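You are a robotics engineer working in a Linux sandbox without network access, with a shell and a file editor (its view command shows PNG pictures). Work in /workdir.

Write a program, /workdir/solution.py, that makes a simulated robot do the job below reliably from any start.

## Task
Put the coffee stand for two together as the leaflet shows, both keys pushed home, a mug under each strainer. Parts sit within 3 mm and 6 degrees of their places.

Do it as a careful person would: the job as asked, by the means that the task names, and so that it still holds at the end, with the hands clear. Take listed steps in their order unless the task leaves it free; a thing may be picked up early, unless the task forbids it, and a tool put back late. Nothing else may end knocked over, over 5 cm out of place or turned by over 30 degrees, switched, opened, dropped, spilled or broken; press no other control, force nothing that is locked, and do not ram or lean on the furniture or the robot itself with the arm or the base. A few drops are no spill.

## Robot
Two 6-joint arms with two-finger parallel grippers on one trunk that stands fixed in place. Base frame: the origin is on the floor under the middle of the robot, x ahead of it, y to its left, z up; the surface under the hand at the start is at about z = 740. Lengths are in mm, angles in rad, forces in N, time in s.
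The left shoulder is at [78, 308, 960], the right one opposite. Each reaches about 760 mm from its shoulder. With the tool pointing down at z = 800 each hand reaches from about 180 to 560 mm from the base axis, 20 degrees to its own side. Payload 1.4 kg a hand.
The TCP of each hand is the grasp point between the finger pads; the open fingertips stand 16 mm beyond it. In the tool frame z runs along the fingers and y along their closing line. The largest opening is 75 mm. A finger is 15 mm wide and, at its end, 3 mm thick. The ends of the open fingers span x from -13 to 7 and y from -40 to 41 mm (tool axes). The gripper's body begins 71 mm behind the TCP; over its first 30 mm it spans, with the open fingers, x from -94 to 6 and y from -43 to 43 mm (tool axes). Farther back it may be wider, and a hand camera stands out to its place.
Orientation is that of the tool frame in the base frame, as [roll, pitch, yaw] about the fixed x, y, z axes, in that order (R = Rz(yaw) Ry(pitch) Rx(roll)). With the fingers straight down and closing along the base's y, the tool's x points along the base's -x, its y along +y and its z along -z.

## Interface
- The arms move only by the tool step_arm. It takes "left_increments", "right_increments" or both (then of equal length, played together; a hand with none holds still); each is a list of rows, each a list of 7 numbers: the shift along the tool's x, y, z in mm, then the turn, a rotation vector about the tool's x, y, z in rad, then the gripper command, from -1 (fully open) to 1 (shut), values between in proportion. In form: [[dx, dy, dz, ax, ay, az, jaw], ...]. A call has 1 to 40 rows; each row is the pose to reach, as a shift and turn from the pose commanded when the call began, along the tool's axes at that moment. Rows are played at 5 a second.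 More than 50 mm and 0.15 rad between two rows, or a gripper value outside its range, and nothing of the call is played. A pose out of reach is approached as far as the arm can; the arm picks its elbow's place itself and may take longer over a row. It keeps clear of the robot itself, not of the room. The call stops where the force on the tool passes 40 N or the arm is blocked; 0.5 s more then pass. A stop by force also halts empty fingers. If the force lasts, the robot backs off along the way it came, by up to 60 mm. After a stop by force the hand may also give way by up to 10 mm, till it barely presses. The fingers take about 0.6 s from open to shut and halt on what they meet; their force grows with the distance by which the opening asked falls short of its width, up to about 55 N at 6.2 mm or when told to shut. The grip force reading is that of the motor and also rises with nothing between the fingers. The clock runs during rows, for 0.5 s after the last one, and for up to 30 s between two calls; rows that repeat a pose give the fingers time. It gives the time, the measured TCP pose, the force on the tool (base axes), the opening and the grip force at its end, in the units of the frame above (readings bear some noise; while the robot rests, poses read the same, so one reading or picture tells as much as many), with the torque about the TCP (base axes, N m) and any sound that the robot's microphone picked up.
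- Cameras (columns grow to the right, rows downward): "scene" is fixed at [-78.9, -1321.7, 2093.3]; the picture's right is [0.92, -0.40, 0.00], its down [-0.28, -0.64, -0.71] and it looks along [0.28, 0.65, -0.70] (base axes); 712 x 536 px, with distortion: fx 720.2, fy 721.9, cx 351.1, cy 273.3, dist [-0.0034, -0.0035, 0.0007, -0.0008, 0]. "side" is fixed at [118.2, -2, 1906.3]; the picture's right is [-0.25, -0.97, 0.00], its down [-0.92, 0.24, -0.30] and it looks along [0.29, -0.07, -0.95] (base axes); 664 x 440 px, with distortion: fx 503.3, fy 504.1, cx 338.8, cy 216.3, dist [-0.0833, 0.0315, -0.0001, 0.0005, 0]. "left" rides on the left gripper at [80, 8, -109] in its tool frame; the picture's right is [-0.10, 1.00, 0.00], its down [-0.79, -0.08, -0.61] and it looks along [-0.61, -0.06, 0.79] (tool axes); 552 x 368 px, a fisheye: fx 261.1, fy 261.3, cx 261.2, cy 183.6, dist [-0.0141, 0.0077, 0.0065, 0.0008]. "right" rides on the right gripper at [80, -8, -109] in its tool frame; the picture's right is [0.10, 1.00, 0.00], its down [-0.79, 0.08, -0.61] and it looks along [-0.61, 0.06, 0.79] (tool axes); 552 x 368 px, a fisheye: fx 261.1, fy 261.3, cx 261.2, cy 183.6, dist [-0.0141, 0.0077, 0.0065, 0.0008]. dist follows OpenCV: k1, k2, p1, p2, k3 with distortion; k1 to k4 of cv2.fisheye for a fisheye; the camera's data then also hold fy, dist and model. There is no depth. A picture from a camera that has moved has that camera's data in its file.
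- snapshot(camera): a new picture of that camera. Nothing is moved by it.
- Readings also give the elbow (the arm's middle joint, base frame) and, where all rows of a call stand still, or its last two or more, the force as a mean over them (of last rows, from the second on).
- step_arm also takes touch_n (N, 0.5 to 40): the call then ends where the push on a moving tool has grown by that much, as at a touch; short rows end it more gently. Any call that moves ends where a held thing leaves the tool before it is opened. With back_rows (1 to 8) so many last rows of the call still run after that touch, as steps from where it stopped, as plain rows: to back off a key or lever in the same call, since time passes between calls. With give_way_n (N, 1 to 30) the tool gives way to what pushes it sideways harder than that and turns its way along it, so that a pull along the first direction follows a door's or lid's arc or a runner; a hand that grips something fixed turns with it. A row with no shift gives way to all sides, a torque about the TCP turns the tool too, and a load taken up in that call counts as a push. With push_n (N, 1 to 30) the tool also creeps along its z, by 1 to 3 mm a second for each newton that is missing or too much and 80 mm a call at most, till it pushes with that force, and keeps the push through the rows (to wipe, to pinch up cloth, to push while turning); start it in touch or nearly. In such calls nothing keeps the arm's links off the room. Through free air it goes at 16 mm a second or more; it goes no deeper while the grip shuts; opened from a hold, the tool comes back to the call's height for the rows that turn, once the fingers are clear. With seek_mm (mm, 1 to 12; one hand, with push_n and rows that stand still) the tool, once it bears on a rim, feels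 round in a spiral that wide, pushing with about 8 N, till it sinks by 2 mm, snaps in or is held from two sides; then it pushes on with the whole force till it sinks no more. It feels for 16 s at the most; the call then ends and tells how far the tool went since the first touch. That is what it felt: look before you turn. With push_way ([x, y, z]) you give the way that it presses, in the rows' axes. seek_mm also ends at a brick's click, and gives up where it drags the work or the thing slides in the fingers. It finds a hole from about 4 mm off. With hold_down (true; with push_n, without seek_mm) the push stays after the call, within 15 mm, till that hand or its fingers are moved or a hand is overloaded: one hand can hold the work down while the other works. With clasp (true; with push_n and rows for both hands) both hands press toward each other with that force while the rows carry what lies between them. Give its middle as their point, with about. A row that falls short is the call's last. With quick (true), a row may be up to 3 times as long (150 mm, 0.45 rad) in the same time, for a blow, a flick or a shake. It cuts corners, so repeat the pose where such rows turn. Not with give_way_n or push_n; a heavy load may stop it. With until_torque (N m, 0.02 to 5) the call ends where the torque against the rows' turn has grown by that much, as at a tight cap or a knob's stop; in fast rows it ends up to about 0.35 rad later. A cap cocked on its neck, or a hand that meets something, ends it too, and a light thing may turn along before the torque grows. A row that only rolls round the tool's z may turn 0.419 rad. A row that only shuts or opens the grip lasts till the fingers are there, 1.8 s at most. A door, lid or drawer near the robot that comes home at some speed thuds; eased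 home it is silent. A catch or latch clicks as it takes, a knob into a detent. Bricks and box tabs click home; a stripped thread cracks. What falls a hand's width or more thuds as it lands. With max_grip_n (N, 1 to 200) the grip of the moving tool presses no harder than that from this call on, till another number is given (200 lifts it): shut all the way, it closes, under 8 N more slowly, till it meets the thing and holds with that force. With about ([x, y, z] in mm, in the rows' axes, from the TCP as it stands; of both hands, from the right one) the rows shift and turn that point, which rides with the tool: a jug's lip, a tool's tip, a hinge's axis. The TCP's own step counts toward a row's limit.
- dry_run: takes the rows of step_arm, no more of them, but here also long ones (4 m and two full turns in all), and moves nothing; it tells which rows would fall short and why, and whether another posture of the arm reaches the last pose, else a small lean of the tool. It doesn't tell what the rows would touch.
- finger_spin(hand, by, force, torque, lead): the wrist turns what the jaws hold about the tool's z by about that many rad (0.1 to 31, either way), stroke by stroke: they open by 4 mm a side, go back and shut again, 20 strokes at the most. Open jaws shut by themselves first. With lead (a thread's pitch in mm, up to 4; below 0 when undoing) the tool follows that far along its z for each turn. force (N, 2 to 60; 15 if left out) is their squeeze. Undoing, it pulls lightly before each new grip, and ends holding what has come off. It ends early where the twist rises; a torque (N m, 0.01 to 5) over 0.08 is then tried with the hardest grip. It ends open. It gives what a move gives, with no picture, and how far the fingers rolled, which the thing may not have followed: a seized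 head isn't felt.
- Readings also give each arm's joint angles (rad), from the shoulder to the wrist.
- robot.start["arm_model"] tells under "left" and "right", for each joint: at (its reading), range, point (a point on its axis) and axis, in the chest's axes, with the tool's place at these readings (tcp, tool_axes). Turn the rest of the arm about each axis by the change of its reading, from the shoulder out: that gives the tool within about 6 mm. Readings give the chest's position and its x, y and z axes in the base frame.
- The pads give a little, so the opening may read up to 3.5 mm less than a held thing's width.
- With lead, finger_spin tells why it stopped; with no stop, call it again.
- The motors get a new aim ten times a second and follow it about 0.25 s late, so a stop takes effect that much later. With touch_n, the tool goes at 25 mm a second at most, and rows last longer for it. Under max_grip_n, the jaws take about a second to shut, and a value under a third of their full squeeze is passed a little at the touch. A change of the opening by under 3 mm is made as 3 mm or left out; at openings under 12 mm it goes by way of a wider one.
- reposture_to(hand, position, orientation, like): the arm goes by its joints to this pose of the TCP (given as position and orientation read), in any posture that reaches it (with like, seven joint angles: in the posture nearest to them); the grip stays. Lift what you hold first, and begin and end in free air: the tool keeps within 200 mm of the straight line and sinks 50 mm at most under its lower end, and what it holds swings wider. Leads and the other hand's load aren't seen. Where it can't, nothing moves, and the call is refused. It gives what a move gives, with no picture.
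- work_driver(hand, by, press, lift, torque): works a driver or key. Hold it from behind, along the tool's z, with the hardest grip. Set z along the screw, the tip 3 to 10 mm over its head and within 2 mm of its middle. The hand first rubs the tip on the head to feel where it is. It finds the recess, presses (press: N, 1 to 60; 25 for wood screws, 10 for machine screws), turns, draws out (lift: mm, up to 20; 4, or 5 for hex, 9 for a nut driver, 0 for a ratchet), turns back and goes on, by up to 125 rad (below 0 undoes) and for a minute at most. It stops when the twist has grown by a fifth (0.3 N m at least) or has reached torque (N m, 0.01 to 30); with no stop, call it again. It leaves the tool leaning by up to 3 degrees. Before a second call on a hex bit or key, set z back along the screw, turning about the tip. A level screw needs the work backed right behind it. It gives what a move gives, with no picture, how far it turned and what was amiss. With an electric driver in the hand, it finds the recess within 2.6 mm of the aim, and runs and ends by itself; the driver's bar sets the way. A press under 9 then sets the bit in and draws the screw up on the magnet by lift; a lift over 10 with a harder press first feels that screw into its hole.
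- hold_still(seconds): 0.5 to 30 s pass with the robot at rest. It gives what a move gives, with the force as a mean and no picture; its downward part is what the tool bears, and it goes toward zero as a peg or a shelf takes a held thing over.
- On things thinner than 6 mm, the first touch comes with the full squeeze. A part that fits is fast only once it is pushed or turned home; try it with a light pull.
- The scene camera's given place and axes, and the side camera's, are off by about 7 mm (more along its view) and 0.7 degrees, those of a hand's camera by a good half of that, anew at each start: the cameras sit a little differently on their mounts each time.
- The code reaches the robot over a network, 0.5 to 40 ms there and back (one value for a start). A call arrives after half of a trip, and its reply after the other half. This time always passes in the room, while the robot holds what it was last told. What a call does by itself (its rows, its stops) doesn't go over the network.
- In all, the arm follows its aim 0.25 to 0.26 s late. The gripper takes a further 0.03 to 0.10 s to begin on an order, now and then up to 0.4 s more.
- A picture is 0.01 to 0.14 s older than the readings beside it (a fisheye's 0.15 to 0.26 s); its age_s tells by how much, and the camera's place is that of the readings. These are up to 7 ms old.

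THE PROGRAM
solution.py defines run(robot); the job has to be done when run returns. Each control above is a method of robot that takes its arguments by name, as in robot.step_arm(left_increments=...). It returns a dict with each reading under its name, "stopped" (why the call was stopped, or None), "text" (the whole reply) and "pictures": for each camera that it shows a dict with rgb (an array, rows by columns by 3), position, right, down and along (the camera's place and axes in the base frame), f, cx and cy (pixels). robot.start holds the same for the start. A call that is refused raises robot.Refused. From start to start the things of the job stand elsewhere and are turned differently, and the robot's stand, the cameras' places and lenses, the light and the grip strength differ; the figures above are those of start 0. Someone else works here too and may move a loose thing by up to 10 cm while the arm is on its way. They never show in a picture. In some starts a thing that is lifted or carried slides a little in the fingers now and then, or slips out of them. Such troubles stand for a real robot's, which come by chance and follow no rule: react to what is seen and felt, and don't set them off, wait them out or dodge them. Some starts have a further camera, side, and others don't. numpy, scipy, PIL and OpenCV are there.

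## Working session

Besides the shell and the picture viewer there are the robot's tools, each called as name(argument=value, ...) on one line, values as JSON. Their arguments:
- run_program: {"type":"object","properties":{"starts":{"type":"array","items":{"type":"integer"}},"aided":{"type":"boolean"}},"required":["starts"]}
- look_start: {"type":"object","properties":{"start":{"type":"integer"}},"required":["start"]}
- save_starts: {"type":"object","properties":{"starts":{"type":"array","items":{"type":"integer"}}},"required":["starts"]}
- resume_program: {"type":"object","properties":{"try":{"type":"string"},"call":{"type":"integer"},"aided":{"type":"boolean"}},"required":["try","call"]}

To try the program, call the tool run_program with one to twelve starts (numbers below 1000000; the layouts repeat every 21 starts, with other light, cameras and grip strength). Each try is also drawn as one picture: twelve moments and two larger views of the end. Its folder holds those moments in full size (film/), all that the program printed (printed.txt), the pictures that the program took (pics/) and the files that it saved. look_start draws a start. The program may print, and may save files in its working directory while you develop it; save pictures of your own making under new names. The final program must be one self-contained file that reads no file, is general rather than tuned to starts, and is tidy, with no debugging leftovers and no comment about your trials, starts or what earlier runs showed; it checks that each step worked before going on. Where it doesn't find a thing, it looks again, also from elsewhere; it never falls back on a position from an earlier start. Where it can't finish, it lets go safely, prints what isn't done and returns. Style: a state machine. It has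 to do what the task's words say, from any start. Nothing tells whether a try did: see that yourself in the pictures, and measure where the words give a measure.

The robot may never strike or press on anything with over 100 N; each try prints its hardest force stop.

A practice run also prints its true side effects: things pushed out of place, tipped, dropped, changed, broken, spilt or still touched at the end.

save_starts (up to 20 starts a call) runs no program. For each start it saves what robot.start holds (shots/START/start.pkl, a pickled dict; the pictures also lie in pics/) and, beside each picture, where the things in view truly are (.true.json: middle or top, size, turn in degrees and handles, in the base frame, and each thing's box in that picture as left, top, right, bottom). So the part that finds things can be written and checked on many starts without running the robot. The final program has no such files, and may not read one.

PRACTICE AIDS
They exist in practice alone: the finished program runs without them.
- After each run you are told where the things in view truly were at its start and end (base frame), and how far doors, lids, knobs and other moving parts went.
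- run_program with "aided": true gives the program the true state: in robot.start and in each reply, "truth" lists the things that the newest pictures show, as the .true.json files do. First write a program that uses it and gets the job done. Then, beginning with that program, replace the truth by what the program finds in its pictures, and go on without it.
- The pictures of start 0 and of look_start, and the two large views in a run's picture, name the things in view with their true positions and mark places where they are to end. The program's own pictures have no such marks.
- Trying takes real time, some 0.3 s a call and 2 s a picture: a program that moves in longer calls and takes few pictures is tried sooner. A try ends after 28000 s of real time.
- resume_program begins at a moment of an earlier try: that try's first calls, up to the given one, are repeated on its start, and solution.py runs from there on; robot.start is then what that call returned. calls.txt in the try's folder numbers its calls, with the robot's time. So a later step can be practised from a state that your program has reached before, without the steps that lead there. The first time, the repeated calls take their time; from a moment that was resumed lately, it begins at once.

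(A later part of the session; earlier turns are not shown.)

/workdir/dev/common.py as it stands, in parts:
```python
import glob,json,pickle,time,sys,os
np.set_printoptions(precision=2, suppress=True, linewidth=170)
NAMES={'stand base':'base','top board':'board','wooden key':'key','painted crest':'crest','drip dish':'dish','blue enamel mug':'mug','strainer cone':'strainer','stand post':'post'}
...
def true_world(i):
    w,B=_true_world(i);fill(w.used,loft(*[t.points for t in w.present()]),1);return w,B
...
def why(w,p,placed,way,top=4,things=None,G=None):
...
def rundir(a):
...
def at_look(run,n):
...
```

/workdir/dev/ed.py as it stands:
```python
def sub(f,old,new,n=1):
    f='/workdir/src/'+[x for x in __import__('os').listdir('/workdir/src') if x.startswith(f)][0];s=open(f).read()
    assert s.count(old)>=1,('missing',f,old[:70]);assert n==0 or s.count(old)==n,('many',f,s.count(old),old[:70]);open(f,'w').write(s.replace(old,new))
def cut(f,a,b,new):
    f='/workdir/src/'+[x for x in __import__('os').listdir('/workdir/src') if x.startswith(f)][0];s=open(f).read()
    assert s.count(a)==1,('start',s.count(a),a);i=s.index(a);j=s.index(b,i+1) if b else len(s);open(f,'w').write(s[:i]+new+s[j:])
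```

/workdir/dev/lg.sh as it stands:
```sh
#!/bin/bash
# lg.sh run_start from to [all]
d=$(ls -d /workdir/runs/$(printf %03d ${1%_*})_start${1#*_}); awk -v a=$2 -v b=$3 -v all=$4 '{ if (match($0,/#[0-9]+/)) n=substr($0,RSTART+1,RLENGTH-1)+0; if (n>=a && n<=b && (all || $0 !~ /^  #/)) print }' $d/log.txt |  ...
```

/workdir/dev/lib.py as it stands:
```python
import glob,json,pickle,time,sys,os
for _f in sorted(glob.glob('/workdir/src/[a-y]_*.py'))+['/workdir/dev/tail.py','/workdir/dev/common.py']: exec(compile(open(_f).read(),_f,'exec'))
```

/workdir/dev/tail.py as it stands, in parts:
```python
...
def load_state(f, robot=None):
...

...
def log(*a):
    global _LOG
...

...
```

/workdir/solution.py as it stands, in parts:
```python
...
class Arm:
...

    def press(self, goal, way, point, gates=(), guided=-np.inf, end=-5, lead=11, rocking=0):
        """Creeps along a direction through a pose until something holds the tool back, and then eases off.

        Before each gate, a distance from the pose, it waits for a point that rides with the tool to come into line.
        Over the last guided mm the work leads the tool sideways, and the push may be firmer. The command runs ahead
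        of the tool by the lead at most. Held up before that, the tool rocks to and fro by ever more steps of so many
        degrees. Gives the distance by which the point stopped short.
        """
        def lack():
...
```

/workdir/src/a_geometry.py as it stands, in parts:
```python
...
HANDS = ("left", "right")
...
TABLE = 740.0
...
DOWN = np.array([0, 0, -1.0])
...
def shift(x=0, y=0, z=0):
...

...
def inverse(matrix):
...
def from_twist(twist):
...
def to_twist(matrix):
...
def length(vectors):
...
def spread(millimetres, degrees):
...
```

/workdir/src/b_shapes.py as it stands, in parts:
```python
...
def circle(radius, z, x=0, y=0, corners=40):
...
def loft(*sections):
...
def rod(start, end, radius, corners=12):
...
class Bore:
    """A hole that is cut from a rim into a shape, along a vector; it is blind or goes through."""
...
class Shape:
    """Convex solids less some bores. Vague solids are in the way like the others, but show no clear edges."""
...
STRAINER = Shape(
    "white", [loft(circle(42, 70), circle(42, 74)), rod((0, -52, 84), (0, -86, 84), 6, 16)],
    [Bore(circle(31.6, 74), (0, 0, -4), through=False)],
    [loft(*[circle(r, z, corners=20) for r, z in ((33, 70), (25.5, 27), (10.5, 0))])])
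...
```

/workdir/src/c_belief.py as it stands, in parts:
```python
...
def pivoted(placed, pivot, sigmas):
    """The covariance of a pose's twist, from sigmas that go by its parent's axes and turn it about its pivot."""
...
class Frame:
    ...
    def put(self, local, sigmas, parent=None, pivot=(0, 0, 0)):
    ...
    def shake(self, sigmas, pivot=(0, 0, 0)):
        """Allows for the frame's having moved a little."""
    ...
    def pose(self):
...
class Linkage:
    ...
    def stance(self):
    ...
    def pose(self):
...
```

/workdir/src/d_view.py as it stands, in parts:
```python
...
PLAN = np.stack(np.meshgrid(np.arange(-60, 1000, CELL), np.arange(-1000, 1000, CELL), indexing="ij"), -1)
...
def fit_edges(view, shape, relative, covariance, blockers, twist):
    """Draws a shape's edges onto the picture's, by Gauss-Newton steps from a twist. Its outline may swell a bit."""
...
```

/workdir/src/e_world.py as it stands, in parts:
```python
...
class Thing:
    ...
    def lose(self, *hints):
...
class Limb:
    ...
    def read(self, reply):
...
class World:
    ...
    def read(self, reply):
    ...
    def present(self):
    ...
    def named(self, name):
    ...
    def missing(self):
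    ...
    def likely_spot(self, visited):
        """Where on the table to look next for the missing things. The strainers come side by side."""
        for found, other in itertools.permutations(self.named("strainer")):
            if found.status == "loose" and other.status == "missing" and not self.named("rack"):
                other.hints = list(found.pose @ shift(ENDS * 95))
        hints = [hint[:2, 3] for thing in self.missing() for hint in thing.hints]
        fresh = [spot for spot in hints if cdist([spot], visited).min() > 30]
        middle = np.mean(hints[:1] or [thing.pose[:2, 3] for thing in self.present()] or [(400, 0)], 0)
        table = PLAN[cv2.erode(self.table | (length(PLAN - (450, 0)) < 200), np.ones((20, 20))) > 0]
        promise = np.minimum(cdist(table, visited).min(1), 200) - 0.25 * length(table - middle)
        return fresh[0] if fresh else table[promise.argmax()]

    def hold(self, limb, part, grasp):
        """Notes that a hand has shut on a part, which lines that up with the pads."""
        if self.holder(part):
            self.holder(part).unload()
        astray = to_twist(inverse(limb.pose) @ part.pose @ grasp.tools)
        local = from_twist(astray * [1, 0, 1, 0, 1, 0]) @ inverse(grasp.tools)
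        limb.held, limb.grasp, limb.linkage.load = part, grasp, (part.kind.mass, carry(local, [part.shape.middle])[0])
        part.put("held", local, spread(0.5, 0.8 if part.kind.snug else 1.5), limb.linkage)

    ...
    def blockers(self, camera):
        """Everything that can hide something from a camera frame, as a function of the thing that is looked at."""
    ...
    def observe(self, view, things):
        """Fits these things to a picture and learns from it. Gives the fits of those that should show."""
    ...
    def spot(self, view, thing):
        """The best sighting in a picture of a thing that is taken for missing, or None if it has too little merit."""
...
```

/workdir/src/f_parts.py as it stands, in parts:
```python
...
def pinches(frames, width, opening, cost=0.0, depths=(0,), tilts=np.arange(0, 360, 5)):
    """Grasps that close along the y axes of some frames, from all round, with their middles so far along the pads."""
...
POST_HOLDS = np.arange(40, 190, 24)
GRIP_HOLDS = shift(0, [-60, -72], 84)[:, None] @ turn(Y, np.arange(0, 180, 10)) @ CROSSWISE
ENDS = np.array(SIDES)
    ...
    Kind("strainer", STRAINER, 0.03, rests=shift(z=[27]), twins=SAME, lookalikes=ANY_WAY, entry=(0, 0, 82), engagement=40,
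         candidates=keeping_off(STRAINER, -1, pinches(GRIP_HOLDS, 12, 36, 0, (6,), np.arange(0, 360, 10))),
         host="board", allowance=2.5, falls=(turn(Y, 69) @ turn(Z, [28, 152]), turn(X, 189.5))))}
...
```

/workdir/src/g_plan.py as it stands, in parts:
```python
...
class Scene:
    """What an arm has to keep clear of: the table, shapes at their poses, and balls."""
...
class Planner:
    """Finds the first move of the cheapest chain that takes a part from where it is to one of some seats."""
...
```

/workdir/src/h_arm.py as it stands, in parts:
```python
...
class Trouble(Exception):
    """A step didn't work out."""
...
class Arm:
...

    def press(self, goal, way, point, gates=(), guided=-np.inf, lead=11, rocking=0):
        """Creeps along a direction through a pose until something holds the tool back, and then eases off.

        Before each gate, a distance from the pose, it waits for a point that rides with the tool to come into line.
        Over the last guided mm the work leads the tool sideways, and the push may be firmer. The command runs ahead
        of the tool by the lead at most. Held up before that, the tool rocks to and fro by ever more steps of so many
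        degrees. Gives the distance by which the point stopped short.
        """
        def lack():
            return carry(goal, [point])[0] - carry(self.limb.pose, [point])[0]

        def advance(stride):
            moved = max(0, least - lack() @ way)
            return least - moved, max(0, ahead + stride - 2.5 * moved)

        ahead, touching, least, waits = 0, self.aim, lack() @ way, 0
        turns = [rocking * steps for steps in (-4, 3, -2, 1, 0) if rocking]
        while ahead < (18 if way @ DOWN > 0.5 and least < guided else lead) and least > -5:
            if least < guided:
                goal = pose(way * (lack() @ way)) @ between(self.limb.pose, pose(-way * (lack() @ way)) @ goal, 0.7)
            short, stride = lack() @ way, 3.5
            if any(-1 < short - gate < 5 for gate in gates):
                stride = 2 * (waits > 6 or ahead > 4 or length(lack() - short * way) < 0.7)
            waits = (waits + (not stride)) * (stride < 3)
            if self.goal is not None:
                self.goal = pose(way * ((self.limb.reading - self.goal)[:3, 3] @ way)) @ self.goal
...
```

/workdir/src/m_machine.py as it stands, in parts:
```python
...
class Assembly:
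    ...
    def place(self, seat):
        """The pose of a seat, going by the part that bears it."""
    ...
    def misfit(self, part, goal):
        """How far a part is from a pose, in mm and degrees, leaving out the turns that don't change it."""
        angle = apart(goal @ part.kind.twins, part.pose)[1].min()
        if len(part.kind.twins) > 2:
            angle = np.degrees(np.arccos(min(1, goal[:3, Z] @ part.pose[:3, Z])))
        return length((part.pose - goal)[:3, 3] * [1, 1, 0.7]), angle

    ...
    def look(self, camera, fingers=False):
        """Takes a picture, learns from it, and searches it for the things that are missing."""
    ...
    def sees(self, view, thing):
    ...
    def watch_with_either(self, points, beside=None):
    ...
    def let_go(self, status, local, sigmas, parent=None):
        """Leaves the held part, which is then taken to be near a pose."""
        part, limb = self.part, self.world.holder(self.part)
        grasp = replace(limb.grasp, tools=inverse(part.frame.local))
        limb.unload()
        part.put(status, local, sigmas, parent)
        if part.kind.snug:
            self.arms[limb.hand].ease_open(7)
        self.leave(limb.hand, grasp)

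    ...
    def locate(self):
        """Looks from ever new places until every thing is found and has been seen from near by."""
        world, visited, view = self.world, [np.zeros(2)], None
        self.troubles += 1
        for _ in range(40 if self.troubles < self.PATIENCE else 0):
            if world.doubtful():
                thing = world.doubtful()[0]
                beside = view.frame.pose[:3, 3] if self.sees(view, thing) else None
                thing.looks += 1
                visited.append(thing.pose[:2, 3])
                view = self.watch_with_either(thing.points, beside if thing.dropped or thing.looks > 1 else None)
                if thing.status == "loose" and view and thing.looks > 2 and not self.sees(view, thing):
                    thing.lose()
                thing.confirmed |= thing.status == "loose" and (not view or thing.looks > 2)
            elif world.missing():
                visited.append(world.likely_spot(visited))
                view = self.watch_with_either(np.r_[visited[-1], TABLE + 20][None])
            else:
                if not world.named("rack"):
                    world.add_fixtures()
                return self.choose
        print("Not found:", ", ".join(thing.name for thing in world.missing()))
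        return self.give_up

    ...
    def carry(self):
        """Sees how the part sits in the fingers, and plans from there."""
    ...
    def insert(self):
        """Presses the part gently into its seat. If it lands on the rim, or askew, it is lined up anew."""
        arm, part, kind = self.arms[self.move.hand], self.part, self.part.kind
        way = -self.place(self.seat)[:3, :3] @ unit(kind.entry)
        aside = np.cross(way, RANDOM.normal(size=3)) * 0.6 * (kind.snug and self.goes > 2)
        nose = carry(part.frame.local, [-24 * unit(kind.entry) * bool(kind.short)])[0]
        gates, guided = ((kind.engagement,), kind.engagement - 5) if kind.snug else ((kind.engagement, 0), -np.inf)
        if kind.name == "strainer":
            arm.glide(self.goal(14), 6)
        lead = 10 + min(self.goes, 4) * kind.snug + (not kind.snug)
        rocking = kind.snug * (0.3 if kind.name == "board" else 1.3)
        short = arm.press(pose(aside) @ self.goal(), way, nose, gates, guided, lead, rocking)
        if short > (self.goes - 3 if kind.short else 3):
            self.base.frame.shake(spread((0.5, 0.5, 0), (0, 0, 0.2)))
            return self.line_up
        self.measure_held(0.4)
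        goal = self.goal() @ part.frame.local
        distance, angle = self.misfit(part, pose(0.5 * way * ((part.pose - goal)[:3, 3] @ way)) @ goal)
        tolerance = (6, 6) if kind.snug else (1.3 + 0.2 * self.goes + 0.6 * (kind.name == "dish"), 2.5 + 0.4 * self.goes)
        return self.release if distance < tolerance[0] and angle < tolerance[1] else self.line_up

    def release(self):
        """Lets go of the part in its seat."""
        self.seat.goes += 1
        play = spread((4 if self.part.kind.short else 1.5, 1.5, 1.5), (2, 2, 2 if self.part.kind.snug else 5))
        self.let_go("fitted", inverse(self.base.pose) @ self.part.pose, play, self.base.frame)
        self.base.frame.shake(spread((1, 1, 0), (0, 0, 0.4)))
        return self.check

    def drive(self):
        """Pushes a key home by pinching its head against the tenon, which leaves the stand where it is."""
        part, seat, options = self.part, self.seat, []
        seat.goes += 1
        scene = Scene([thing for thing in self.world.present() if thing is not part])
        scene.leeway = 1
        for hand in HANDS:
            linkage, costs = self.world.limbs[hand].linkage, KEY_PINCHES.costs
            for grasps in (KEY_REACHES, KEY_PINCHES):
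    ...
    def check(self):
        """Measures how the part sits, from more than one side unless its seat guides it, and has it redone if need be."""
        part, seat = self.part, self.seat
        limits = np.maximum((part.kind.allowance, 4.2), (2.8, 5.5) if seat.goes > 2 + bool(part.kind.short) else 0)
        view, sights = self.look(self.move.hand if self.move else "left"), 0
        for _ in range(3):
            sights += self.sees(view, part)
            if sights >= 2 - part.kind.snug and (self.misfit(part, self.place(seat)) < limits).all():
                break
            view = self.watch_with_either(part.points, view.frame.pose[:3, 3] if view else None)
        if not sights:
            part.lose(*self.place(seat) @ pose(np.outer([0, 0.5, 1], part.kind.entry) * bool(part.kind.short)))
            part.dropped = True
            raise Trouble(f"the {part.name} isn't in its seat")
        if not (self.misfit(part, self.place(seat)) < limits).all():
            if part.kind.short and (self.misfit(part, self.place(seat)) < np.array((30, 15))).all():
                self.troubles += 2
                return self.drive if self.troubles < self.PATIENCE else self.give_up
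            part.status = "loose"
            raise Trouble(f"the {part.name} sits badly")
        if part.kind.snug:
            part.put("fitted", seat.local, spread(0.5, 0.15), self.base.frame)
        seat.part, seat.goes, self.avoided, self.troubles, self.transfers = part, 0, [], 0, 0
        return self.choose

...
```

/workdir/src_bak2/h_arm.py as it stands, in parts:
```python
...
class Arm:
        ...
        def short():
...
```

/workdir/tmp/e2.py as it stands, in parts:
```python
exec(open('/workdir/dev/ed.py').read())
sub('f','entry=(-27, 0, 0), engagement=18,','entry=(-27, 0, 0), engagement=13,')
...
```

View /workdir/tmp/a.png

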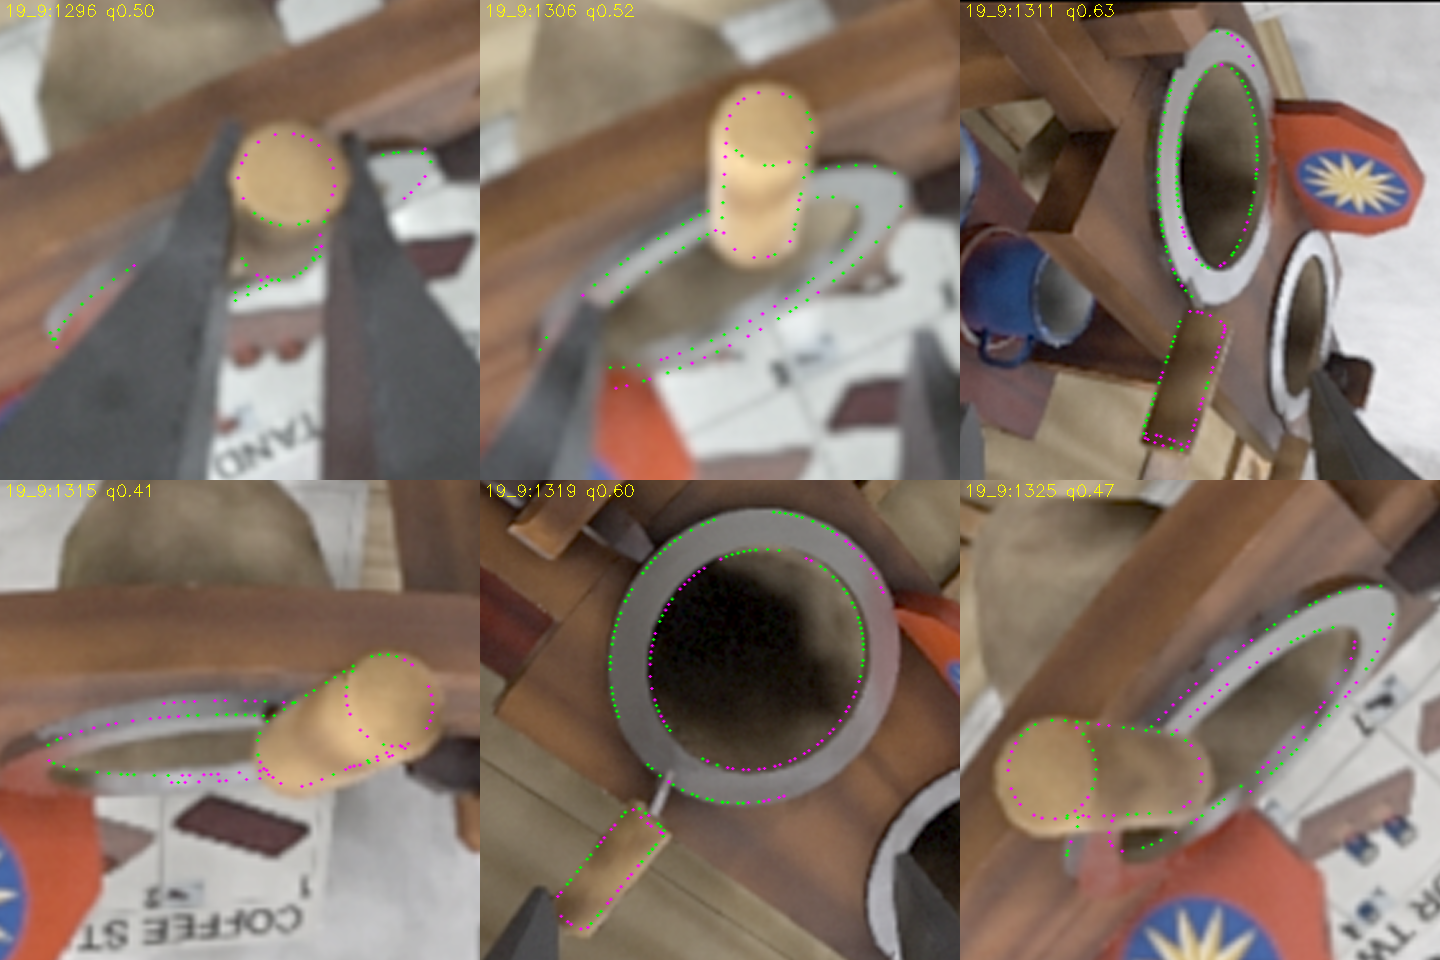

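```bash
cd /workdir; export OMP_NUM_THREADS=1; sed -n 60,90p dev/common.py | cut -c1-200; ls dev; grep -n "def fit_edges" -A48 src/d_view.py
```

```text
def advance(w,B,upto):
    for name,seats in STEPS:
        if name==upto: return B@seats
        if name in os.environ.get('SKIP',''): continue
        for p,s in zip(w.named(name),B@seats): p.put('fitted',s,spread(.3,.1))
def calls(f):
    f=open(f,'rb')
    while True:
        try: yield pickle.load(f)
        except EOFError: return
def rundir(a):
    r=str(a).split('_');return glob.glob(f'/workdir/runs/{int(r[0]):03d}_start{r[1] if len(r)>1 else "*"}')[0]
def at_look(run,n):
    d=rundir(run);m,cam=load_state(next(f for f in (f'{d}/ck/look{n:04d}.pkl',f'{d}/ck/look{n+1:04d}.pkl') if os.path.exists(f)));pic=pickle.load(open(f'{d}/ck/pic{n:04d}.pkl','rb'))
    for k,name,a,r in calls(d+'/calls.pkl'):
        if k==n-1 and cam in HANDS and name=='step_arm': m.world.read(r)
    return m,View(pic,m.world.cameras[cam]),cam
base.py
cal1.py
cal2.py
cal3.py
collect.py
common.py
e1.py
e2.py
e3.py
e4.py
ed.py
edge0.py
lg.sh
lib.py
mk.sh
ov.py
sh.py
sm.py
t_bias.py
t_col.py
t_det.py
t_drive.py
t_drop.py
t_dry.py
t_fake.py
t_finger.py
t_free.py
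t_held.py
t_ins.py
t_joint.py
t_keyin.py
t_keys.py
t_plan.py
t_replay.py
t_tab.py
t_track.py
t_turn.py
t_why.py
tail.py
zoom.py
222:def fit_edges(view, shape, relative, covariance, blockers, twist):
223-    """Draws a shape's edges onto the picture's, by Gauss-Newton steps from a twist. Its outline may swell a bit."""
224-    prior = np.linalg.inv(covariance + np.diag(spread(0.05, 0.02) ** 2))
225-    blur = 0.3 * view.focus[0] / max(60, length(carry(relative, [shape.middle])[0]))
226-    for step, sigma in enumerate(np.hypot((2.5, 1.8, 1.3, 1.0, 1.0), blur)):
227-        placed = relative @ from_twist(twist)
228-        if step in (0, 3):
229-            edges = visible_edges(view, shape, placed, blockers, 3)
230-            silhouette = facing(edges, placed)[0]
231-        if len(edges) < 8:
232-            return Fit(twist, np.zeros((6, 6)), np.zeros(6), 0, len(edges))
233-        pixels, normals, _ = view.project(edges, placed)
234-        offsets, found = view.nearest_edges(pixels, normals, sigma)
235-        weights = found * np.where(silhouette, 1, 0.5) / sigma ** 2
236-        rows = np.c_[np.einsum("ni,nij->nj", normals, pixel_rates(view, edges.points, placed)), silhouette]
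237-        normal, pull = rows.T @ (rows * weights[:, None]), rows.T @ (weights * offsets)
238-        swell = normal[:6, 6] / (normal[6, 6] + 1 / (0.3 ** 2 + 2 * blur ** 2))
239-        information, pull = normal[:6, :6] - np.outer(swell, normal[6, :6]), pull[:6] - swell * pull[6]
240-        pull = pull + information @ twist
241-        twist = np.linalg.solve(information + prior, pull)
242-    return Fit(twist, information, pull, np.average(found, weights=np.where(silhouette, 1, 0.3)), len(edges))
243-
244-
245-def showing(view, shape, poses, likeness, reach):
246-    """How well a shape shows at each of some poses, by its colour and its outline; the paler ones get no score."""
247-    relative = inverse(view.frame.pose) @ poses
248-    colour = view.pick(likeness[None], 0, view.pixels(carry(relative, shape.body))).mean(1)
249-    best, scores = np.argsort(-colour)[:min(3000, (colour > 0.15).sum())], np.zeros(len(poses))
250-    if len(best):
251-        edges = shape.edges[np.logical_or(*facing(shape.edges, relative[best[::len(best) // 30 + 1]])).any(0)]
252-        edges = edges[::len(edges) // 220 + 1]
253-        pixels, normals, steps = view.project(edges, relative[best])
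254-        weights = facing(edges, relative[best])[0] * (steps + 1e-3)
255-        found = view.pick(view.edge_map(reach), view.direction(normals), pixels)
256-        scores[best] = colour[best] + 1.5 * (found * weights).sum(1) / (weights.sum(1) + 1e-9)
257-    return scores
258-
259-
260-def distinct(shape, poses, scores, count, degrees):
261-    """The best of some poses that lie apart or differ by so many degrees."""
262-    left, chosen = poses[np.argsort(-scores)[:(scores > 0).sum()]], []
263-    while len(left) and len(chosen) < count:
264-        chosen.append(left[0])
265-        distance, angle = apart(left[0] @ pose(shape.middle), left @ pose(shape.middle))
266-        left = left[(distance > 8 + shape.radius / 6) | (angle > degrees)]
267-    return np.reshape(chosen, (-1, 4, 4))
268-
269-
270-def resting(shape, rests, view, likeness, area):
```

```bash
cd /workdir; export OMP_NUM_THREADS=1; cat > dev/t_shape.py <<'EOF'
# t_shape.py : scan of the strainer's measures over close views
exec(open('/workdir/dev/lib.py').read())
import re
rng=np.random.default_rng(int(sys.argv[1]));V=[]
for s in (0,1,2,3,8,9,14,15):
    d=rundir(f'19_{s}');L=[int(m[1]) for l in open(d+'/log.txt') for m in [re.match(r'LOOK #(\d+) (left|right).* str:0\.[5-9]\d/[1-9]\d\d',l)] if m]
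    for n in rng.permutation(L)[:7]:
        m,v,cam=at_look(f'19_{s}',int(n));w=m.world;fits=w.observe(v,[t for t in w.present() if t.shape.clear])
        for t in w.named('strainer'):
            if t in fits and fits[t].points>100 and fits[t].quality>.5: V.append((v,t.pose,w.blockers(v.frame)(t),inverse(v.frame.pose)))
print(len(V))
def mk(r=6,y0=-52,y1=-86,z=84,R=42,ri=31.6,lo=70):
    return Shape("white", [loft(circle(R, lo), circle(R, 74)), rod((0, y0, z), (0, y1, z), r, 16)],[Bore(circle(ri, 74), (0, 0, -4), through=False)],[loft(*[circle(r, z, corners=20) for r, z in ((33, 70), (25.5, 27), (10.5, 0))])])
def score(P):
    S=mk(**P);q=[]
    for v,p,bl,C in V:
        f=fit_edges(v,S,C@p,pivoted(p,(0,0,74),spread(2,1.5)),bl,np.zeros(6));q.append(f.quality)
    return np.mean(q)
P=dict(r=6,y0=-52,y1=-86,z=84,R=42,ri=31.6,lo=70)
for rnd in range(2):
  for k,st in dict(r=.5,y1=1.5,y0=1.5,z=.7,R=.4,ri=.4,lo=.7).items():
    c=[P[k]+st*i for i in (-2,-1,0,1,2)];sc=[score({**P,k:x}) for x in c];P[k]=round(c[int(np.argmax(sc))],2)
    if rnd: print(k,np.round(c,1),np.round(sc,3).tolist())
print(P)
EOF
sed -i 's/^np.set_printoptions(precision=2/np.set_printoptions(precision=2/' dev/common.py; (python3 dev/t_shape.py 1 > tmp/o1 2>&1 & python3 dev/t_shape.py 2 > tmp/o2 2>&1; wait); cat tmp/o1 tmp/o2; grep -h "g1[0-9]\.[0-9] 5" runs/019_start9/log.txt | tail -2
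```

```text
69
r [6.  6.5 7.  7.5 8. ] [0.736, 0.771, 0.779, 0.74, 0.692]
y1 [-90.5 -89.  -87.5 -86.  -84.5] [0.742, 0.76, 0.779, 0.773, 0.764]
y0 [-53.5 -52.  -50.5 -49.  -47.5] [0.76, 0.771, 0.779, 0.76, 0.745]
z [81.9 82.6 83.3 84.  84.7] [0.757, 0.774, 0.779, 0.774, 0.759]
R [40.8 41.2 41.6 42.  42.4] [0.732, 0.758, 0.779, 0.784, 0.778]
ri [31.2 31.6 32.  32.4 32.8] [0.746, 0.77, 0.784, 0.78, 0.76]
lo [68.6 69.3 70.  70.7 71.4] [0.769, 0.781, 0.784, 0.765, 0.729]
{'r': 7.0, 'y0': -50.5, 'y1': -87.5, 'z': 83.3, 'R': 42.0, 'ri': 32.0, 'lo': 70.0}
78
r [6.  6.5 7.  7.5 8. ] [0.759, 0.79, 0.797, 0.757, 0.713]
y1 [-90.5 -89.  -87.5 -86.  -84.5] [0.767, 0.778, 0.797, 0.797, 0.787]
y0 [-53.5 -52.  -50.5 -49.  -47.5] [0.776, 0.786, 0.797, 0.785, 0.768]
z [81.9 82.6 83.3 84.  84.7] [0.785, 0.797, 0.797, 0.787, 0.77]
R [40.8 41.2 41.6 42.  42.4] [0.753, 0.781, 0.797, 0.798, 0.785]
ri [31.2 31.6 32.  32.4 32.8] [0.753, 0.783, 0.798, 0.792, 0.77]
lo [67.9 68.6 69.3 70.  70.7] [0.782, 0.788, 0.798, 0.796, 0.782]
{'r': 7.0, 'y0': -50.5, 'y1': -86.0, 'z': 83.3, 'R': 42.0, 'ri': 32.0, 'lo': 69.3}
  #1294 1539.7 r n2 d[-4.1  3.8 -2.8] p[374.7 100.8 974.9] F[0.3 0.5 0. ] g12.9 57.2  
  #1295 1540.5 r n1 d[0. 0. 0.] p[374.7 100.7 974.8] F[-0.1  1.7  1.4] g12.9 56.7  
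```

```bash
cd /workdir; cat > tmp/e3.py <<'EOF'
exec(open('/workdir/dev/ed.py').read())
sub('b','rod((0, -52, 84), (0, -86, 84), 6, 16)','rod((0, -50.5, 83.3), (0, -87, 83.3), 6.9, 16)')
sub('b','Bore(circle(31.6, 74)','Bore(circle(32, 74)')
sub('f','shift(0, [-60, -72], 84)','shift(0, [-60, -72], 83.3)')
sub('f','pinches(GRIP_HOLDS, 12, 36, 0','pinches(GRIP_HOLDS, 14, 36, 0')
sub('m','''        return length((part.pose - goal)[:3, 3] * [1, 1, 0.7]), angle''','''        return length((part.pose - goal)[:3] @ [0, 0, part.shape.middle[Z], 1] * [1, 1, 0.7]), angle''')
cut('m','    def release(self):','    def drive(self):','''    def release(self):
        """Lets go of the part in its seat. One that the seat doesn't guide comes to rest flat on it."""
        part, placed = self.part, self.part.pose
        play = spread((4 if part.kind.short else 1.5, 1.5, 1.5), 2)
        if not part.kind.snug:
            middle = shift(z=part.shape.middle[Z])
            seat = self.place(self.seat) @ middle
            placed = seat @ from_twist(to_twist(inverse(seat) @ placed @ middle) * [1, 1, 0, 0, 0, 1]) @ inverse(middle)
            play = spread((1.5, 1.5, 0.5), (0.5, 0.5, 4))
        self.seat.goes += 1
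        self.let_go("fitted", inverse(self.base.pose) @ placed, play, self.base.frame)
        self.base.frame.shake(spread((1, 1, 0), (0, 0, 0.4)))
        return self.check

''')
cut('m','        part, seat = self.part, self.seat\n        limits = np.maximum','        if part.kind.snug:\n            part.put("fitted", seat.local','''        def within(*limits):
            return (self.misfit(part, self.place(seat)) < np.array(limits)).all()

        part, seat = self.part, self.seat
        allowed = np.maximum((part.kind.allowance, 4.2), (2.8, 5.5) if seat.goes > 2 + bool(part.kind.short) else 0)
        view, sights = self.look(self.move.hand if self.move else "left"), 0
        for _ in range(3):
            sights += self.sees(view, part)
            if sights >= 2 - part.kind.snug and (within(*allowed) or part.kind.short and not within(6, 180)):
                break
            if not within(*allowed):
                part.frame.shake(spread((1, 1, 0.3), (0.3, 0.3, 2)), part.shape.middle)
            view = self.watch_with_either(part.points, view.frame.pose[:3, 3] if view else None)
        if not sights:
            part.lose(*self.place(seat) @ pose(np.outer([0, 0.5, 1], part.kind.entry) * bool(part.kind.short)))
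            part.dropped = True
            raise Trouble(f"the {part.name} isn't in its seat")
        if not within(*allowed):
            if part.kind.short and within(30, 15):
                self.troubles += 1
                return self.drive if self.troubles < self.PATIENCE else self.give_up
            part.status = "loose"
            raise Trouble(f"the {part.name} sits badly")
''')
# search: hints are looked at where they are, twice each
cut('e','        hints = [hint[:2, 3] for thing in self.missing()','\n    def hold(','''        hints = [carry(hint, [thing.shape.middle])[0] for thing in self.missing() for hint in thing.hints]
        fresh = [spot for spot in hints if (cdist([spot], visited) < 30).sum() < 1 + (spot[Z] > TABLE + 60)]
        middle = np.mean(hints[:1] or [thing.pose[:3, 3] for thing in self.present()] or [(400, 0, 0)], 0)
        table = PLAN[cv2.erode(self.table | (length(PLAN - (450, 0)) < 200), np.ones((20, 20))) > 0]
        table = np.c_[table, np.full(len(table), TABLE + 20)]
        promise = np.minimum(cdist(table, visited).min(1), 200) - 0.25 * length((table - middle)[:, :2])
        return fresh[0] if fresh else table[promise.argmax()]
''')
sub('e','"""Where on the table to look next','"""Where to look next')
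sub('m','self.world, [np.zeros(2)], None','self.world, [np.zeros(3)], None')
sub('m','                visited.append(thing.pose[:2, 3])\n','')
sub('m','''                view = self.watch_with_either(np.r_[visited[-1], TABLE + 20][None])''','''                again = view and length(visited[-1] - visited[-2]) < 30
                view = self.watch_with_either(visited[-1][None], view.frame.pose[:3, 3] if again else None)''')
EOF
python3 tmp/e3.py; grep -n "def shake" -A8 src/c_belief.py;  grep -nE "^(STATE|PLAN|TROUBLE|!!|Trace)" runs/019_start5/log.txt | sed -E 's/ +/ /g; s/real=[0-9]+ //; s/^[0-9]+://; s/STATE //' | cut -c1-130 | grep -vE "line_up|carry|recover" | awk '/insert/{printf "%s ", $1; next} {print}' | tail -70
```

```text
52:    def shake(self, sigmas, pivot=(0, 0, 0)):
53-        """Allows for the frame's having moved a little."""
54-        self.belief.covariance[np.ix_(self.slots, self.slots)] += pivoted(self.local, pivot, sigmas)
55-
56-    def rename(self, step):
57-        """Moves the frame within its thing, keeping what is known of it."""
58-        change = np.eye(len(self.belief.mean))
59-        change[np.ix_(self.slots, self.slots)] = adjoint(inverse(step))
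60-        self.anchor, self.belief.mean[self.slots] = self.local @ step, 0
#18 t=43 locate 
#42 t=87 choose 
PLAN dish 32.9s right w70 tcp[-1.1 1.1 25. ] z[-0. 0. -1.] > seat [ 484.7 -252.6 768.3] cost 2.2
#44 t=90 fetch dish
PLAN dish 0.1s right w70 tcp[ 0.2 -0.1 23. ] z[ 0.01 0. -1. ] > seat [ 484.6 -252.6 768.5] cost 2.0
#63 t=116 bring dish
#73 #95 t=144 release dish
#102 t=150 check dish
#108 t=159 choose dish
PLAN dish 0.6s right w70 tcp[-0.4 -1.4 25. ] z[ 0. 0. -1.] > seat [ 484.2 -140.2 768.1] cost 2.3
#111 t=166 fetch dish
PLAN dish 0.1s right w70 tcp[-0. -1. 25.9] z[ 0.01 -0.02 -1. ] > seat [ 484.2 -140.2 768.1] cost 1.3
#129 t=182 bring dish
#137 #157 t=210 release dish
#164 t=217 check dish
#170 t=226 choose dish
PLAN mug 19.8s right w56 tcp[ 1. -1. 49.4] z[-0.3 0.3 -0.91] > seat [ 484.6 -252.5 772.5] cost 1.8
#172 t=230 fetch mug
PLAN mug 0.1s right w56 tcp[ 2.6 -1.8 49.6] z[-0.29 0.3 -0.91] > seat [ 484.5 -252.5 772.5] cost 0.8
#190 t=256 bring mug
#205 #232 t=299 release mug
#239 t=307 check mug
#247 t=323 choose mug
PLAN mug 0.2s right w56 tcp[ 0.7 0.7 48.9] z[-0.54 -0.54 -0.64] > seat [ 484.6 -140.5 772.5] cost 2.5
#250 t=330 fetch mug
PLAN mug 0.1s right w56 tcp[ 2.2 1.9 48.3] z[-0.53 -0.54 -0.66] > seat [ 484.6 -140.4 772.5] cost 0.8
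#268 t=347 bring mug
#281 #320 #354 #394 #435 #473 TROUBLE the mug doesn't go into its seat
PLAN mug 0.0s right w56 tcp[ 1.6 1.4 48.4] z[-0.53 -0.55 -0.65] > seat [ 484.7 -140.4 772.5] cost 2.8
#508 t=543 bring mug
#522 #557 #592 #626 #664 #699 TROUBLE the mug doesn't go into its seat
PLAN mug 0.0s right w56 tcp[ 1.5 1. 48.3] z[-0.53 -0.54 -0.65] > seat [ 484.9 -140.3 772.5] cost 4.8
#736 t=730 bring mug
#751 #787 #824 #861 #892 t=859 release mug
#899 t=867 check mug
#906 t=879 choose mug
PLAN board 2.8s None
PLAN key 0.8s None
PLAN key 0.2s None
PLAN post 1.3s left w50 tcp[ 10.1 0. 111.4] z[-1. 0. -0.09] > seat [485.5 -71.5 753. ] cost 3.0
#908 t=883 fetch post
PLAN post 0.2s left w50 tcp[ 13.7 0. 110.2] z[-1. 0. -0.09] > seat [485.5 -71.4 753. ] cost 1.3
#929 t=910 bring post
#943 #967 t=950 release post
#975 t=961 check post
#977 t=962 choose post
#983 t=976 locate post
#1043 t=1091 choose post
PLAN post 1.7s left w50 tcp[10.5 0. 80.2] z[-0.87 0. 0.5 ] > hand [ 216.6 33.6 1005.2] cost 8.6
#1045 t=1094 fetch post
PLAN post 0.5s left w50 tcp[13.8 0.2 78.7] z[-0.87 -0.01 0.49] > hand [ 331.7 74.3 1003.6] cost 6.9
#1063 t=1113 hand_over post
PLAN post 0.0s right w18 tcp[ 0. 0.2 133.4] z[-0. -0.92 -0.4 ] > seat [ 485. -321.3 753. ] cost 1.2
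#1092 t=1147 bring post
#1105 #1129 t=1183 release post
#1137 t=1193 check post
#1139 t=1193 choose post
PLAN board 0.1s None
TROUBLE no way to bring a board to its place
#1143 t=1205 choose board
#1144 t=1205 locate board
#1149 t=1216 choose board
PLAN board 0.1s None
TROUBLE no way to bring a board to its place
#1152 t=1224 choose board
#1153 t=1224 locate board
#1156 t=1230 choose board
PLAN board 0.1s None
TROUBLE no way to bring a board to its place
#1158 t=1234 give_up board
```

```bash
cd /workdir; W=200 dev/lg.sh 19_5 281 356 all | sed -E 's/ sd \[[^]]*\]//; s/ base \[4.*$//; s/ g5[0-9.]+ .*//' | awk '/LOOK/{ $0=gensub(/ (pos|key|cre|lea|str|boa):[0-9.\/]+/,"","g")} {print}' | cut -c1-120 | head -62; cat dev/t_track.py | head -20
```

```text
LOOK #281 left 2.6s bas:0.70/219 mug:0.76/131 dis:0.82/74 | 
 mug held in base [-56.2 -0.3 51. 0.3 -0.1 -89.7] off grasp [1.2 0. -1. -0.4 -0.5 -0.3]
 TRUTH [-56. -12. 81.] yaw -90.0 tilt 1 est-truth [-0.3 1. 1.2]
STATE #281 t=365 real=497 insert mug
 #282 367.6 r n1 d[2.9 -0.3 2.1] p[493.4 -142.8 842.2] F[-0.8 -0.5 0.2]
 #283 368.4 r n1 d[0.2 -0.3 -0.1] p[492.4 -143.7 840.5] F[-1.4 0.5 -0.8]
 #284 369.1 r n1 d[-0.3 -0.4 0.4] p[492.6 -143.2 839.4] F[-2.2 0.2 -0.5]
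 #285 369.8 r n1 d[-0.1 -0.5 0.2] p[492.7 -143.6 839.5] F[-1.8 0. -1.3]
 #286 370.6 r n1 d[-0.2 -0.3 0.3] p[493.8 -143.1 839.3] F[-1.4 -0.4 -1.4]
 #287 371.3 r n1 d[1.7 0. 1.1] p[495.2 -143.2 839.2] F[-0.2 -0.5 0.]
 #288 372.0 r n1 d[0.5 0.5 -0.5] p[495.3 -143.4 839.4] F[0. 0. -1.5]
 #289 372.8 r n1 d[0.4 0.6 -0.4] p[494. -143. 838.2] F[0.1 -0.2 -1.1]
 #290 373.5 r n1 d[1.8 0. 1.] p[494. -143.6 837.4] F[-0.7 0.1 -0.3]
 #291 374.2 r n1 d[1.7 0.2 1.2] p[494. -143.6 835.] F[-0.4 -0.5 1.]
 #292 375.0 r n1 d[2.8 0.3 2.1] p[493. -144.6 830.3] F[-4.9 -0.9 1.8]
 #293 375.7 r n1 d[-0.4 0.1 0.5] p[492.6 -143.3 830.] F[0.1 0.8 0.6]
 #294 376.6 r n1 d[-0.1 -0.5 0.3] p[492.9 -141.4 829.9] F[1. -0.7 1.1]
 #295 377.4 r n1 d[0.4 -1. -0.3] p[493.4 -143.2 830.] F[-3.8 -0.2 -0.3]
 #296 378.1 r n1 d[0.1 -0.2 0.] p[493.3 -142.7 830.1] F[4.9 1.7 -3.1]
 #297 378.8 r n1 d[0.2 -0.4 -0.1] p[494. -144.4 829.6] F[-3.9 0.4 -0.1]
 #298 379.6 r n1 d[-0.1 0.4 0.2] p[493.8 -143.6 829.9] F[0.5 -0.3 -0.2]
 #299 380.3 r n1 d[1.6 0.1 1.2] p[493.9 -142.9 829.5] F[-2.4 -1.4 2.4]
 #300 381.0 r n1 d[1.8 -0.1 1.] p[494.4 -144.2 827.1] F[3.2 1.6 -1.6]
 #301 381.7 r n1 d[0. 0.5 0.] p[494.4 -143.7 826.9] F[0.5 -0.4 -0.7]
 #302 382.5 r n1 d[1.8 0.4 1.1] p[494.3 -143.4 826.3] F[-1.1 -0.4 0.6]
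 #303 383.2 r n1 d[1.8 0.3 1.1] p[495.7 -143.9 826.5] F[-2.5 -0.2 4.2]
 #304 383.9 r n1 d[2. 0.9 0.8] p[496. -143.2 826.8] F[0. 0.7 2.2]
 #305 384.7 r n1 d[2.2 0.8 0.6] p[495.6 -141.8 826.3] F[-0.7 -0.7 3.9]
 #306 385.4 r n1 d[2.5 0.2 0.3] p[495.8 -142.3 826.4] F[-1.5 -0.5 3.3]
 #307 386.2 r n1 d[2.4 0.4 0.4] p[495.8 -141.9 826.4] F[-3.2 -0.5 1.3]
 #308 387.0 r n1 d[2.5 0.3 0.3] p[496.2 -143.3 826.] F[-0.8 -0.5 4.6]
 #309 388.0 r n2 d[-11.5 -2.5 -2.5] p[496.3 -142.2 827.] F[3.6 0.8 1.6]
 #310 388.7 r n1 d[0. 0. 0.] p[496.5 -142.7 826.9] F[0.3 0.2 0.2]
LOOK #311 right 3.1s bas:0.59/204 mug:0.68/237 mug:0.82/124 dis:0.62/109 dis:0.67/52 | 
 mug held in base [-58.6 4.8 33.9 0. 2.6 -90.4] off grasp [1.8 -0.1 -1.3 -0.6 0.8 -0.6]
 TRUTH [-57. -8. 63.] yaw -90.0 tilt 2 est-truth [-0.8 1.3 1.8]
LOOK #312 left 3.3s bas:0.72/216 mug:0.72/99 dis:0.73/59 | 
 mug held in base [-57.6 4. 33.8 0.1 1.8 -90.1] off grasp [1.3 -0. -0.8 -0.4 0.1 -0.3]
 TRUTH [-57. -8. 63.] yaw -90.0 tilt 2 est-truth [-0. 0.7 1.8]
STATE #312 t=389 real=531 line_up mug
 #313 391.5 r n1 d[-4.1 0.3 -4.2] p[493.1 -143.9 826.7] F[1.7 1.2 -1.9]
 #314 392.2 r n1 d[-8.5 -0.6 -5.5] p[490.9 -144.3 834.2] F[1. -0.8 -3.8]
 #315 392.9 r n1 d[-8. -1.2 -4.3] p[492.8 -143.8 842.3] F[0.2 1.1 -2.6]
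 #316 393.9 r n2 d[-1.6 -0.3 -0.4] p[492.4 -143.9 842.6] F[-0.1 0.2 -2.6]
 #317 394.8 r n2 d[-1.6 -0.5 -0.1] p[494.4 -143. 845.] F[1.5 0.1 -0.1]
 #318 395.5 r n1 d[0. 0. 0.] p[494.5 -143.1 845.2] F[0.6 0.6 -1.8]
LOOK #319 right 3.1s mug:0.74/260 mug:0.81/191 bas:0.71/185 dis:0.69/118 dis:0.76/19 | 
 mug held in base [-57.3 0.6 51.7 -0.3 0.1 -90.2] off grasp [1.5 -0. -1.4 -0.9 0.3 -0.8]
 TRUTH [-56. -11. 82.] yaw -90.0 tilt 0 est-truth [-1.2 1. 1.]
LOOK #320 left 2.5s bas:0.69/219 mug:0.76/127 dis:0.70/74 | 
 mug held in base [-56.5 0. 51.7 -0.1 -0.5 -89.8] off grasp [1.2 -0. -1. -0.7 -0.2 -0.4]
 TRUTH [-56. -11. 82.] yaw -90.0 tilt 0 est-truth [-0.6 0.5 1.]
STATE #320 t=396 real=544 insert mug
 #321 398.2 r n1 d[3.3 -0. 1.5] p[495.2 -143.8 844.7] F[2.9 0.5 -0.9]
 #322 399.0 r n1 d[3. 0.6 1.9] p[495. -142.3 843.4] F[-0.7 -1.1 0.9]
 #323 399.7 r n1 d[3.4 -0. 1.5] p[493.9 -143.5 838.3] F[-3.1 -0.7 -0.8]
 #324 400.4 r n1 d[1.7 -0.1 1.2] p[494. -143.9 836.6] F[-0.9 1.1 0.8]
 #325 401.2 r n1 d[2.8 0.1 2.2] p[494.4 -143.9 833.7] F[-0.1 0.4 -0.2]
 #326 401.9 r n1 d[2.8 0.3 2.1] p[494.2 -143.7 830.5] F[-0.6 0.3 0.9]
 #327 402.6 r n1 d[1.7 0.1 1.2] p[494.5 -144.4 828.4] F[5. 1.9 -1.5]
 #328 403.4 r n1 d[1.6 0.4 1.3] p[494.1 -143.7 826.9] F[0.1 -0.2 0.6]
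 #329 404.1 r n1 d[1.7 0.1 1.2] p[495.2 -143.3 826.6] F[0.1 -0.2 0.9]
# t_track.py run_start part [from] : true places of a kind of part in the base's frame, whenever they change
exec(open('/workdir/dev/lib.py').read())
for r in sys.argv[2:]:
    d=rundir(r);last={};B=None;out=r+':'
    for k,name,a,rep in calls(d+'/calls.pkl'):
        tr=rep.get('truth');tr=tr if isinstance(tr,list) else (tr or {}).get('things',[])
        for t in tr:
            if t['name']=='stand base': B=pose([*t['centre'][:2],740])@turn(Z,t['yaw']);y0=t['yaw']
        for t in tr:
            if NAMES.get(t['name'])==sys.argv[1] and B is not None:
                c=carry(inverse(B),[t['centre']])[0]
                if abs(c[1])>50 or abs(c[0])>175: continue
                s=f"({c[0]:.0f},{c[1]:.0f},{c[2]:.0f} y{(t['yaw']-y0+180)%360-180:.0f} t{t['tilt']})"
                if last.get(c[0]>0)!=s: out+=f' #{k}{s}';last[c[0]>0]=s
    print(out[:int(os.environ.get('W',700))])
```

```bash
cd /workdir; export OMP_NUM_THREADS=1; cat > tmp/e4.py <<'EOF'
exec(open('/workdir/dev/ed.py').read())
sub('h','gates=(), guided=-np.inf, lead=11, rocking=0):','gates=(), guided=-np.inf, end=-5, lead=11, rocking=0):')
sub('h','''        Before each gate, a distance from the pose, it waits for a point that rides with the tool to come into line.
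        Over the last guided mm the work leads the tool sideways, and the push may be firmer. The command runs ahead
        of the tool by the lead at most. Held up before that, the tool rocks to and fro by ever more steps of so many
        degrees. Gives the distance by which the point stopped short.
''','''        Before each gate, a distance from the pose, it waits for a point that rides with the tool to come into line.
        The command runs ahead of the tool by the lead at most. Over the last guided mm the work leads the tool
        sideways, and a push from above may be firmer; held up before that, the tool rocks to and fro by ever more
        steps of so many degrees. With an end of 0, it barely touches down. Gives how far the point stopped short.
''')
sub('h','''        ahead, touching, least, waits =''','''        def most_ahead():
            return 18 if least < guided and way @ DOWN > 0.5 else 4 if least < 3 and not end else lead

        ahead, touching, least, waits =''')
sub('h','while ahead < (18 if way @ DOWN > 0.5 and least < guided else lead) and least > -5:','while ahead < most_ahead() and least > end:')
sub('m','gates, guided, lead, rocking)','gates, guided, -5 * kind.snug, lead, rocking)')
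EOF
python3 tmp/e4.py; ls runs/019_start5/ck | grep -E "090[6-8]|113[9]|114" | head; cat > tmp/t1.py <<'EOF'
exec(open('/workdir/dev/lib.py').read())
m,_=load_state('/workdir/runs/019_start5/ck/0908_fetch.pkl');w=m.world;p=w.named('board')[0]
print(p.pose[:3,3],p.pose[:3,0],m.base.pose[:3,3],[ (t.name,t.pose[:2,3].round()) for t in w.present() if t.name in('leaflet','rack','holder')])
for h in HANDS: print(h,w.limbs[h].linkage.stance[:3,3])
for lw in (0,1):
    sc=Scene([t for t in w.present() if t is not p]);sc.leeway=lw;P=Planner(w,p,sc);print(lw,np.isfinite(P.taking).sum(1),P.taking.min(1))
why(w,p,p.pose,(0,0,24))
w2,B=true_world(5);p=w2.named('board')[0];print(p.pose[:3,3],p.pose[:3,0],B[:3,3]);advance(w2,B,'post');why(w2,p,p.pose,(0,0,24))
EOF
python3 tmp/t1.py
```

```text
0906_choose.pkl
0908_fetch.pkl
1139_choose.pkl
1143_choose.pkl
1143_recover.pkl
1144_locate.pkl
1149_choose.pkl
look0114.pkl
look0906.pkl
look0908.pkl
[ 654.76 -214.43  751.5 ] [ 0.13  0.99 -0.  ] [ 485.35 -196.45  740.01] [('leaflet', array([ 755., -189.])), ('rack', array([ 500., -621.])), ('holder', array([570., 184.]))]
left [14.46  5.86 -4.5 ]
right [11.73  5.08 -1.33]
0 [0 0] [inf inf]
1 [0 3] [ inf 3.86]
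    left no IK, best room -1.24 [-1.21 -1.24 -1.22]
    right 29 w65 tcp [-126.    7.   18.] z [ 0.42 -0.06 -0.91] J [-4. 70. 45. 41. -2.  3.] room 0.27 clear -0.3 (0, 0) fing14 battens
    right 29 w65 tcp [-126.    8.   18.] z [ 0.49 -0.07 -0.87] J [-4. 64. 60. 28. -2.  3.] room 0.64 clear -0.7 (0, 0) fing14 battens
    right 29 w40 tcp [ 0.  8. 18.] z [ 0.49 -0.07 -0.87] J [ 9. 72. 43. 37. -9. 15.] room 0.23 clear -0.9 (0, 0) fing14 battens
    right 29 w65 tcp [-126.    9.   17.] z [ 0.57 -0.08 -0.82] J [-4. 59. 71. 16. -3.  3.] room 0.97 clear -1.2 (0, 0) fing14 battens
[ 665. -218.  752.] [0.12 0.99 0.  ] [ 495. -200.  740.]
    left no IK, best room -1.42 [-1.4  -1.42 -1.4 ]
    right 29 w65 tcp [-126.    7.   18.] z [ 0.42 -0.05 -0.91] J [-4. 73. 38. 44. -1.  3.] room 0.14 clear 0.0 (0, 0) fing14 battens
    right 29 w40 tcp [ 0.  8. 18.] z [ 0.5  -0.06 -0.87] J [ 9. 74. 37. 40. -8. 14.] room 0.14 clear -0.4 (0, 0) fing14 battens
    right 29 w65 tcp [-126.    8.   18.] z [ 0.5  -0.06 -0.87] J [-4. 65. 55. 30. -2.  3.] room 0.51 clear -0.4 (0, 0) fing14 battens
    right 29 w40 tcp [ 0.  9. 17.] z [ 0.57 -0.07 -0.82] J [10. 67. 54. 26. -9. 14.] room 0.49 clear -0.8 (0, 0) fing14 battens
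```

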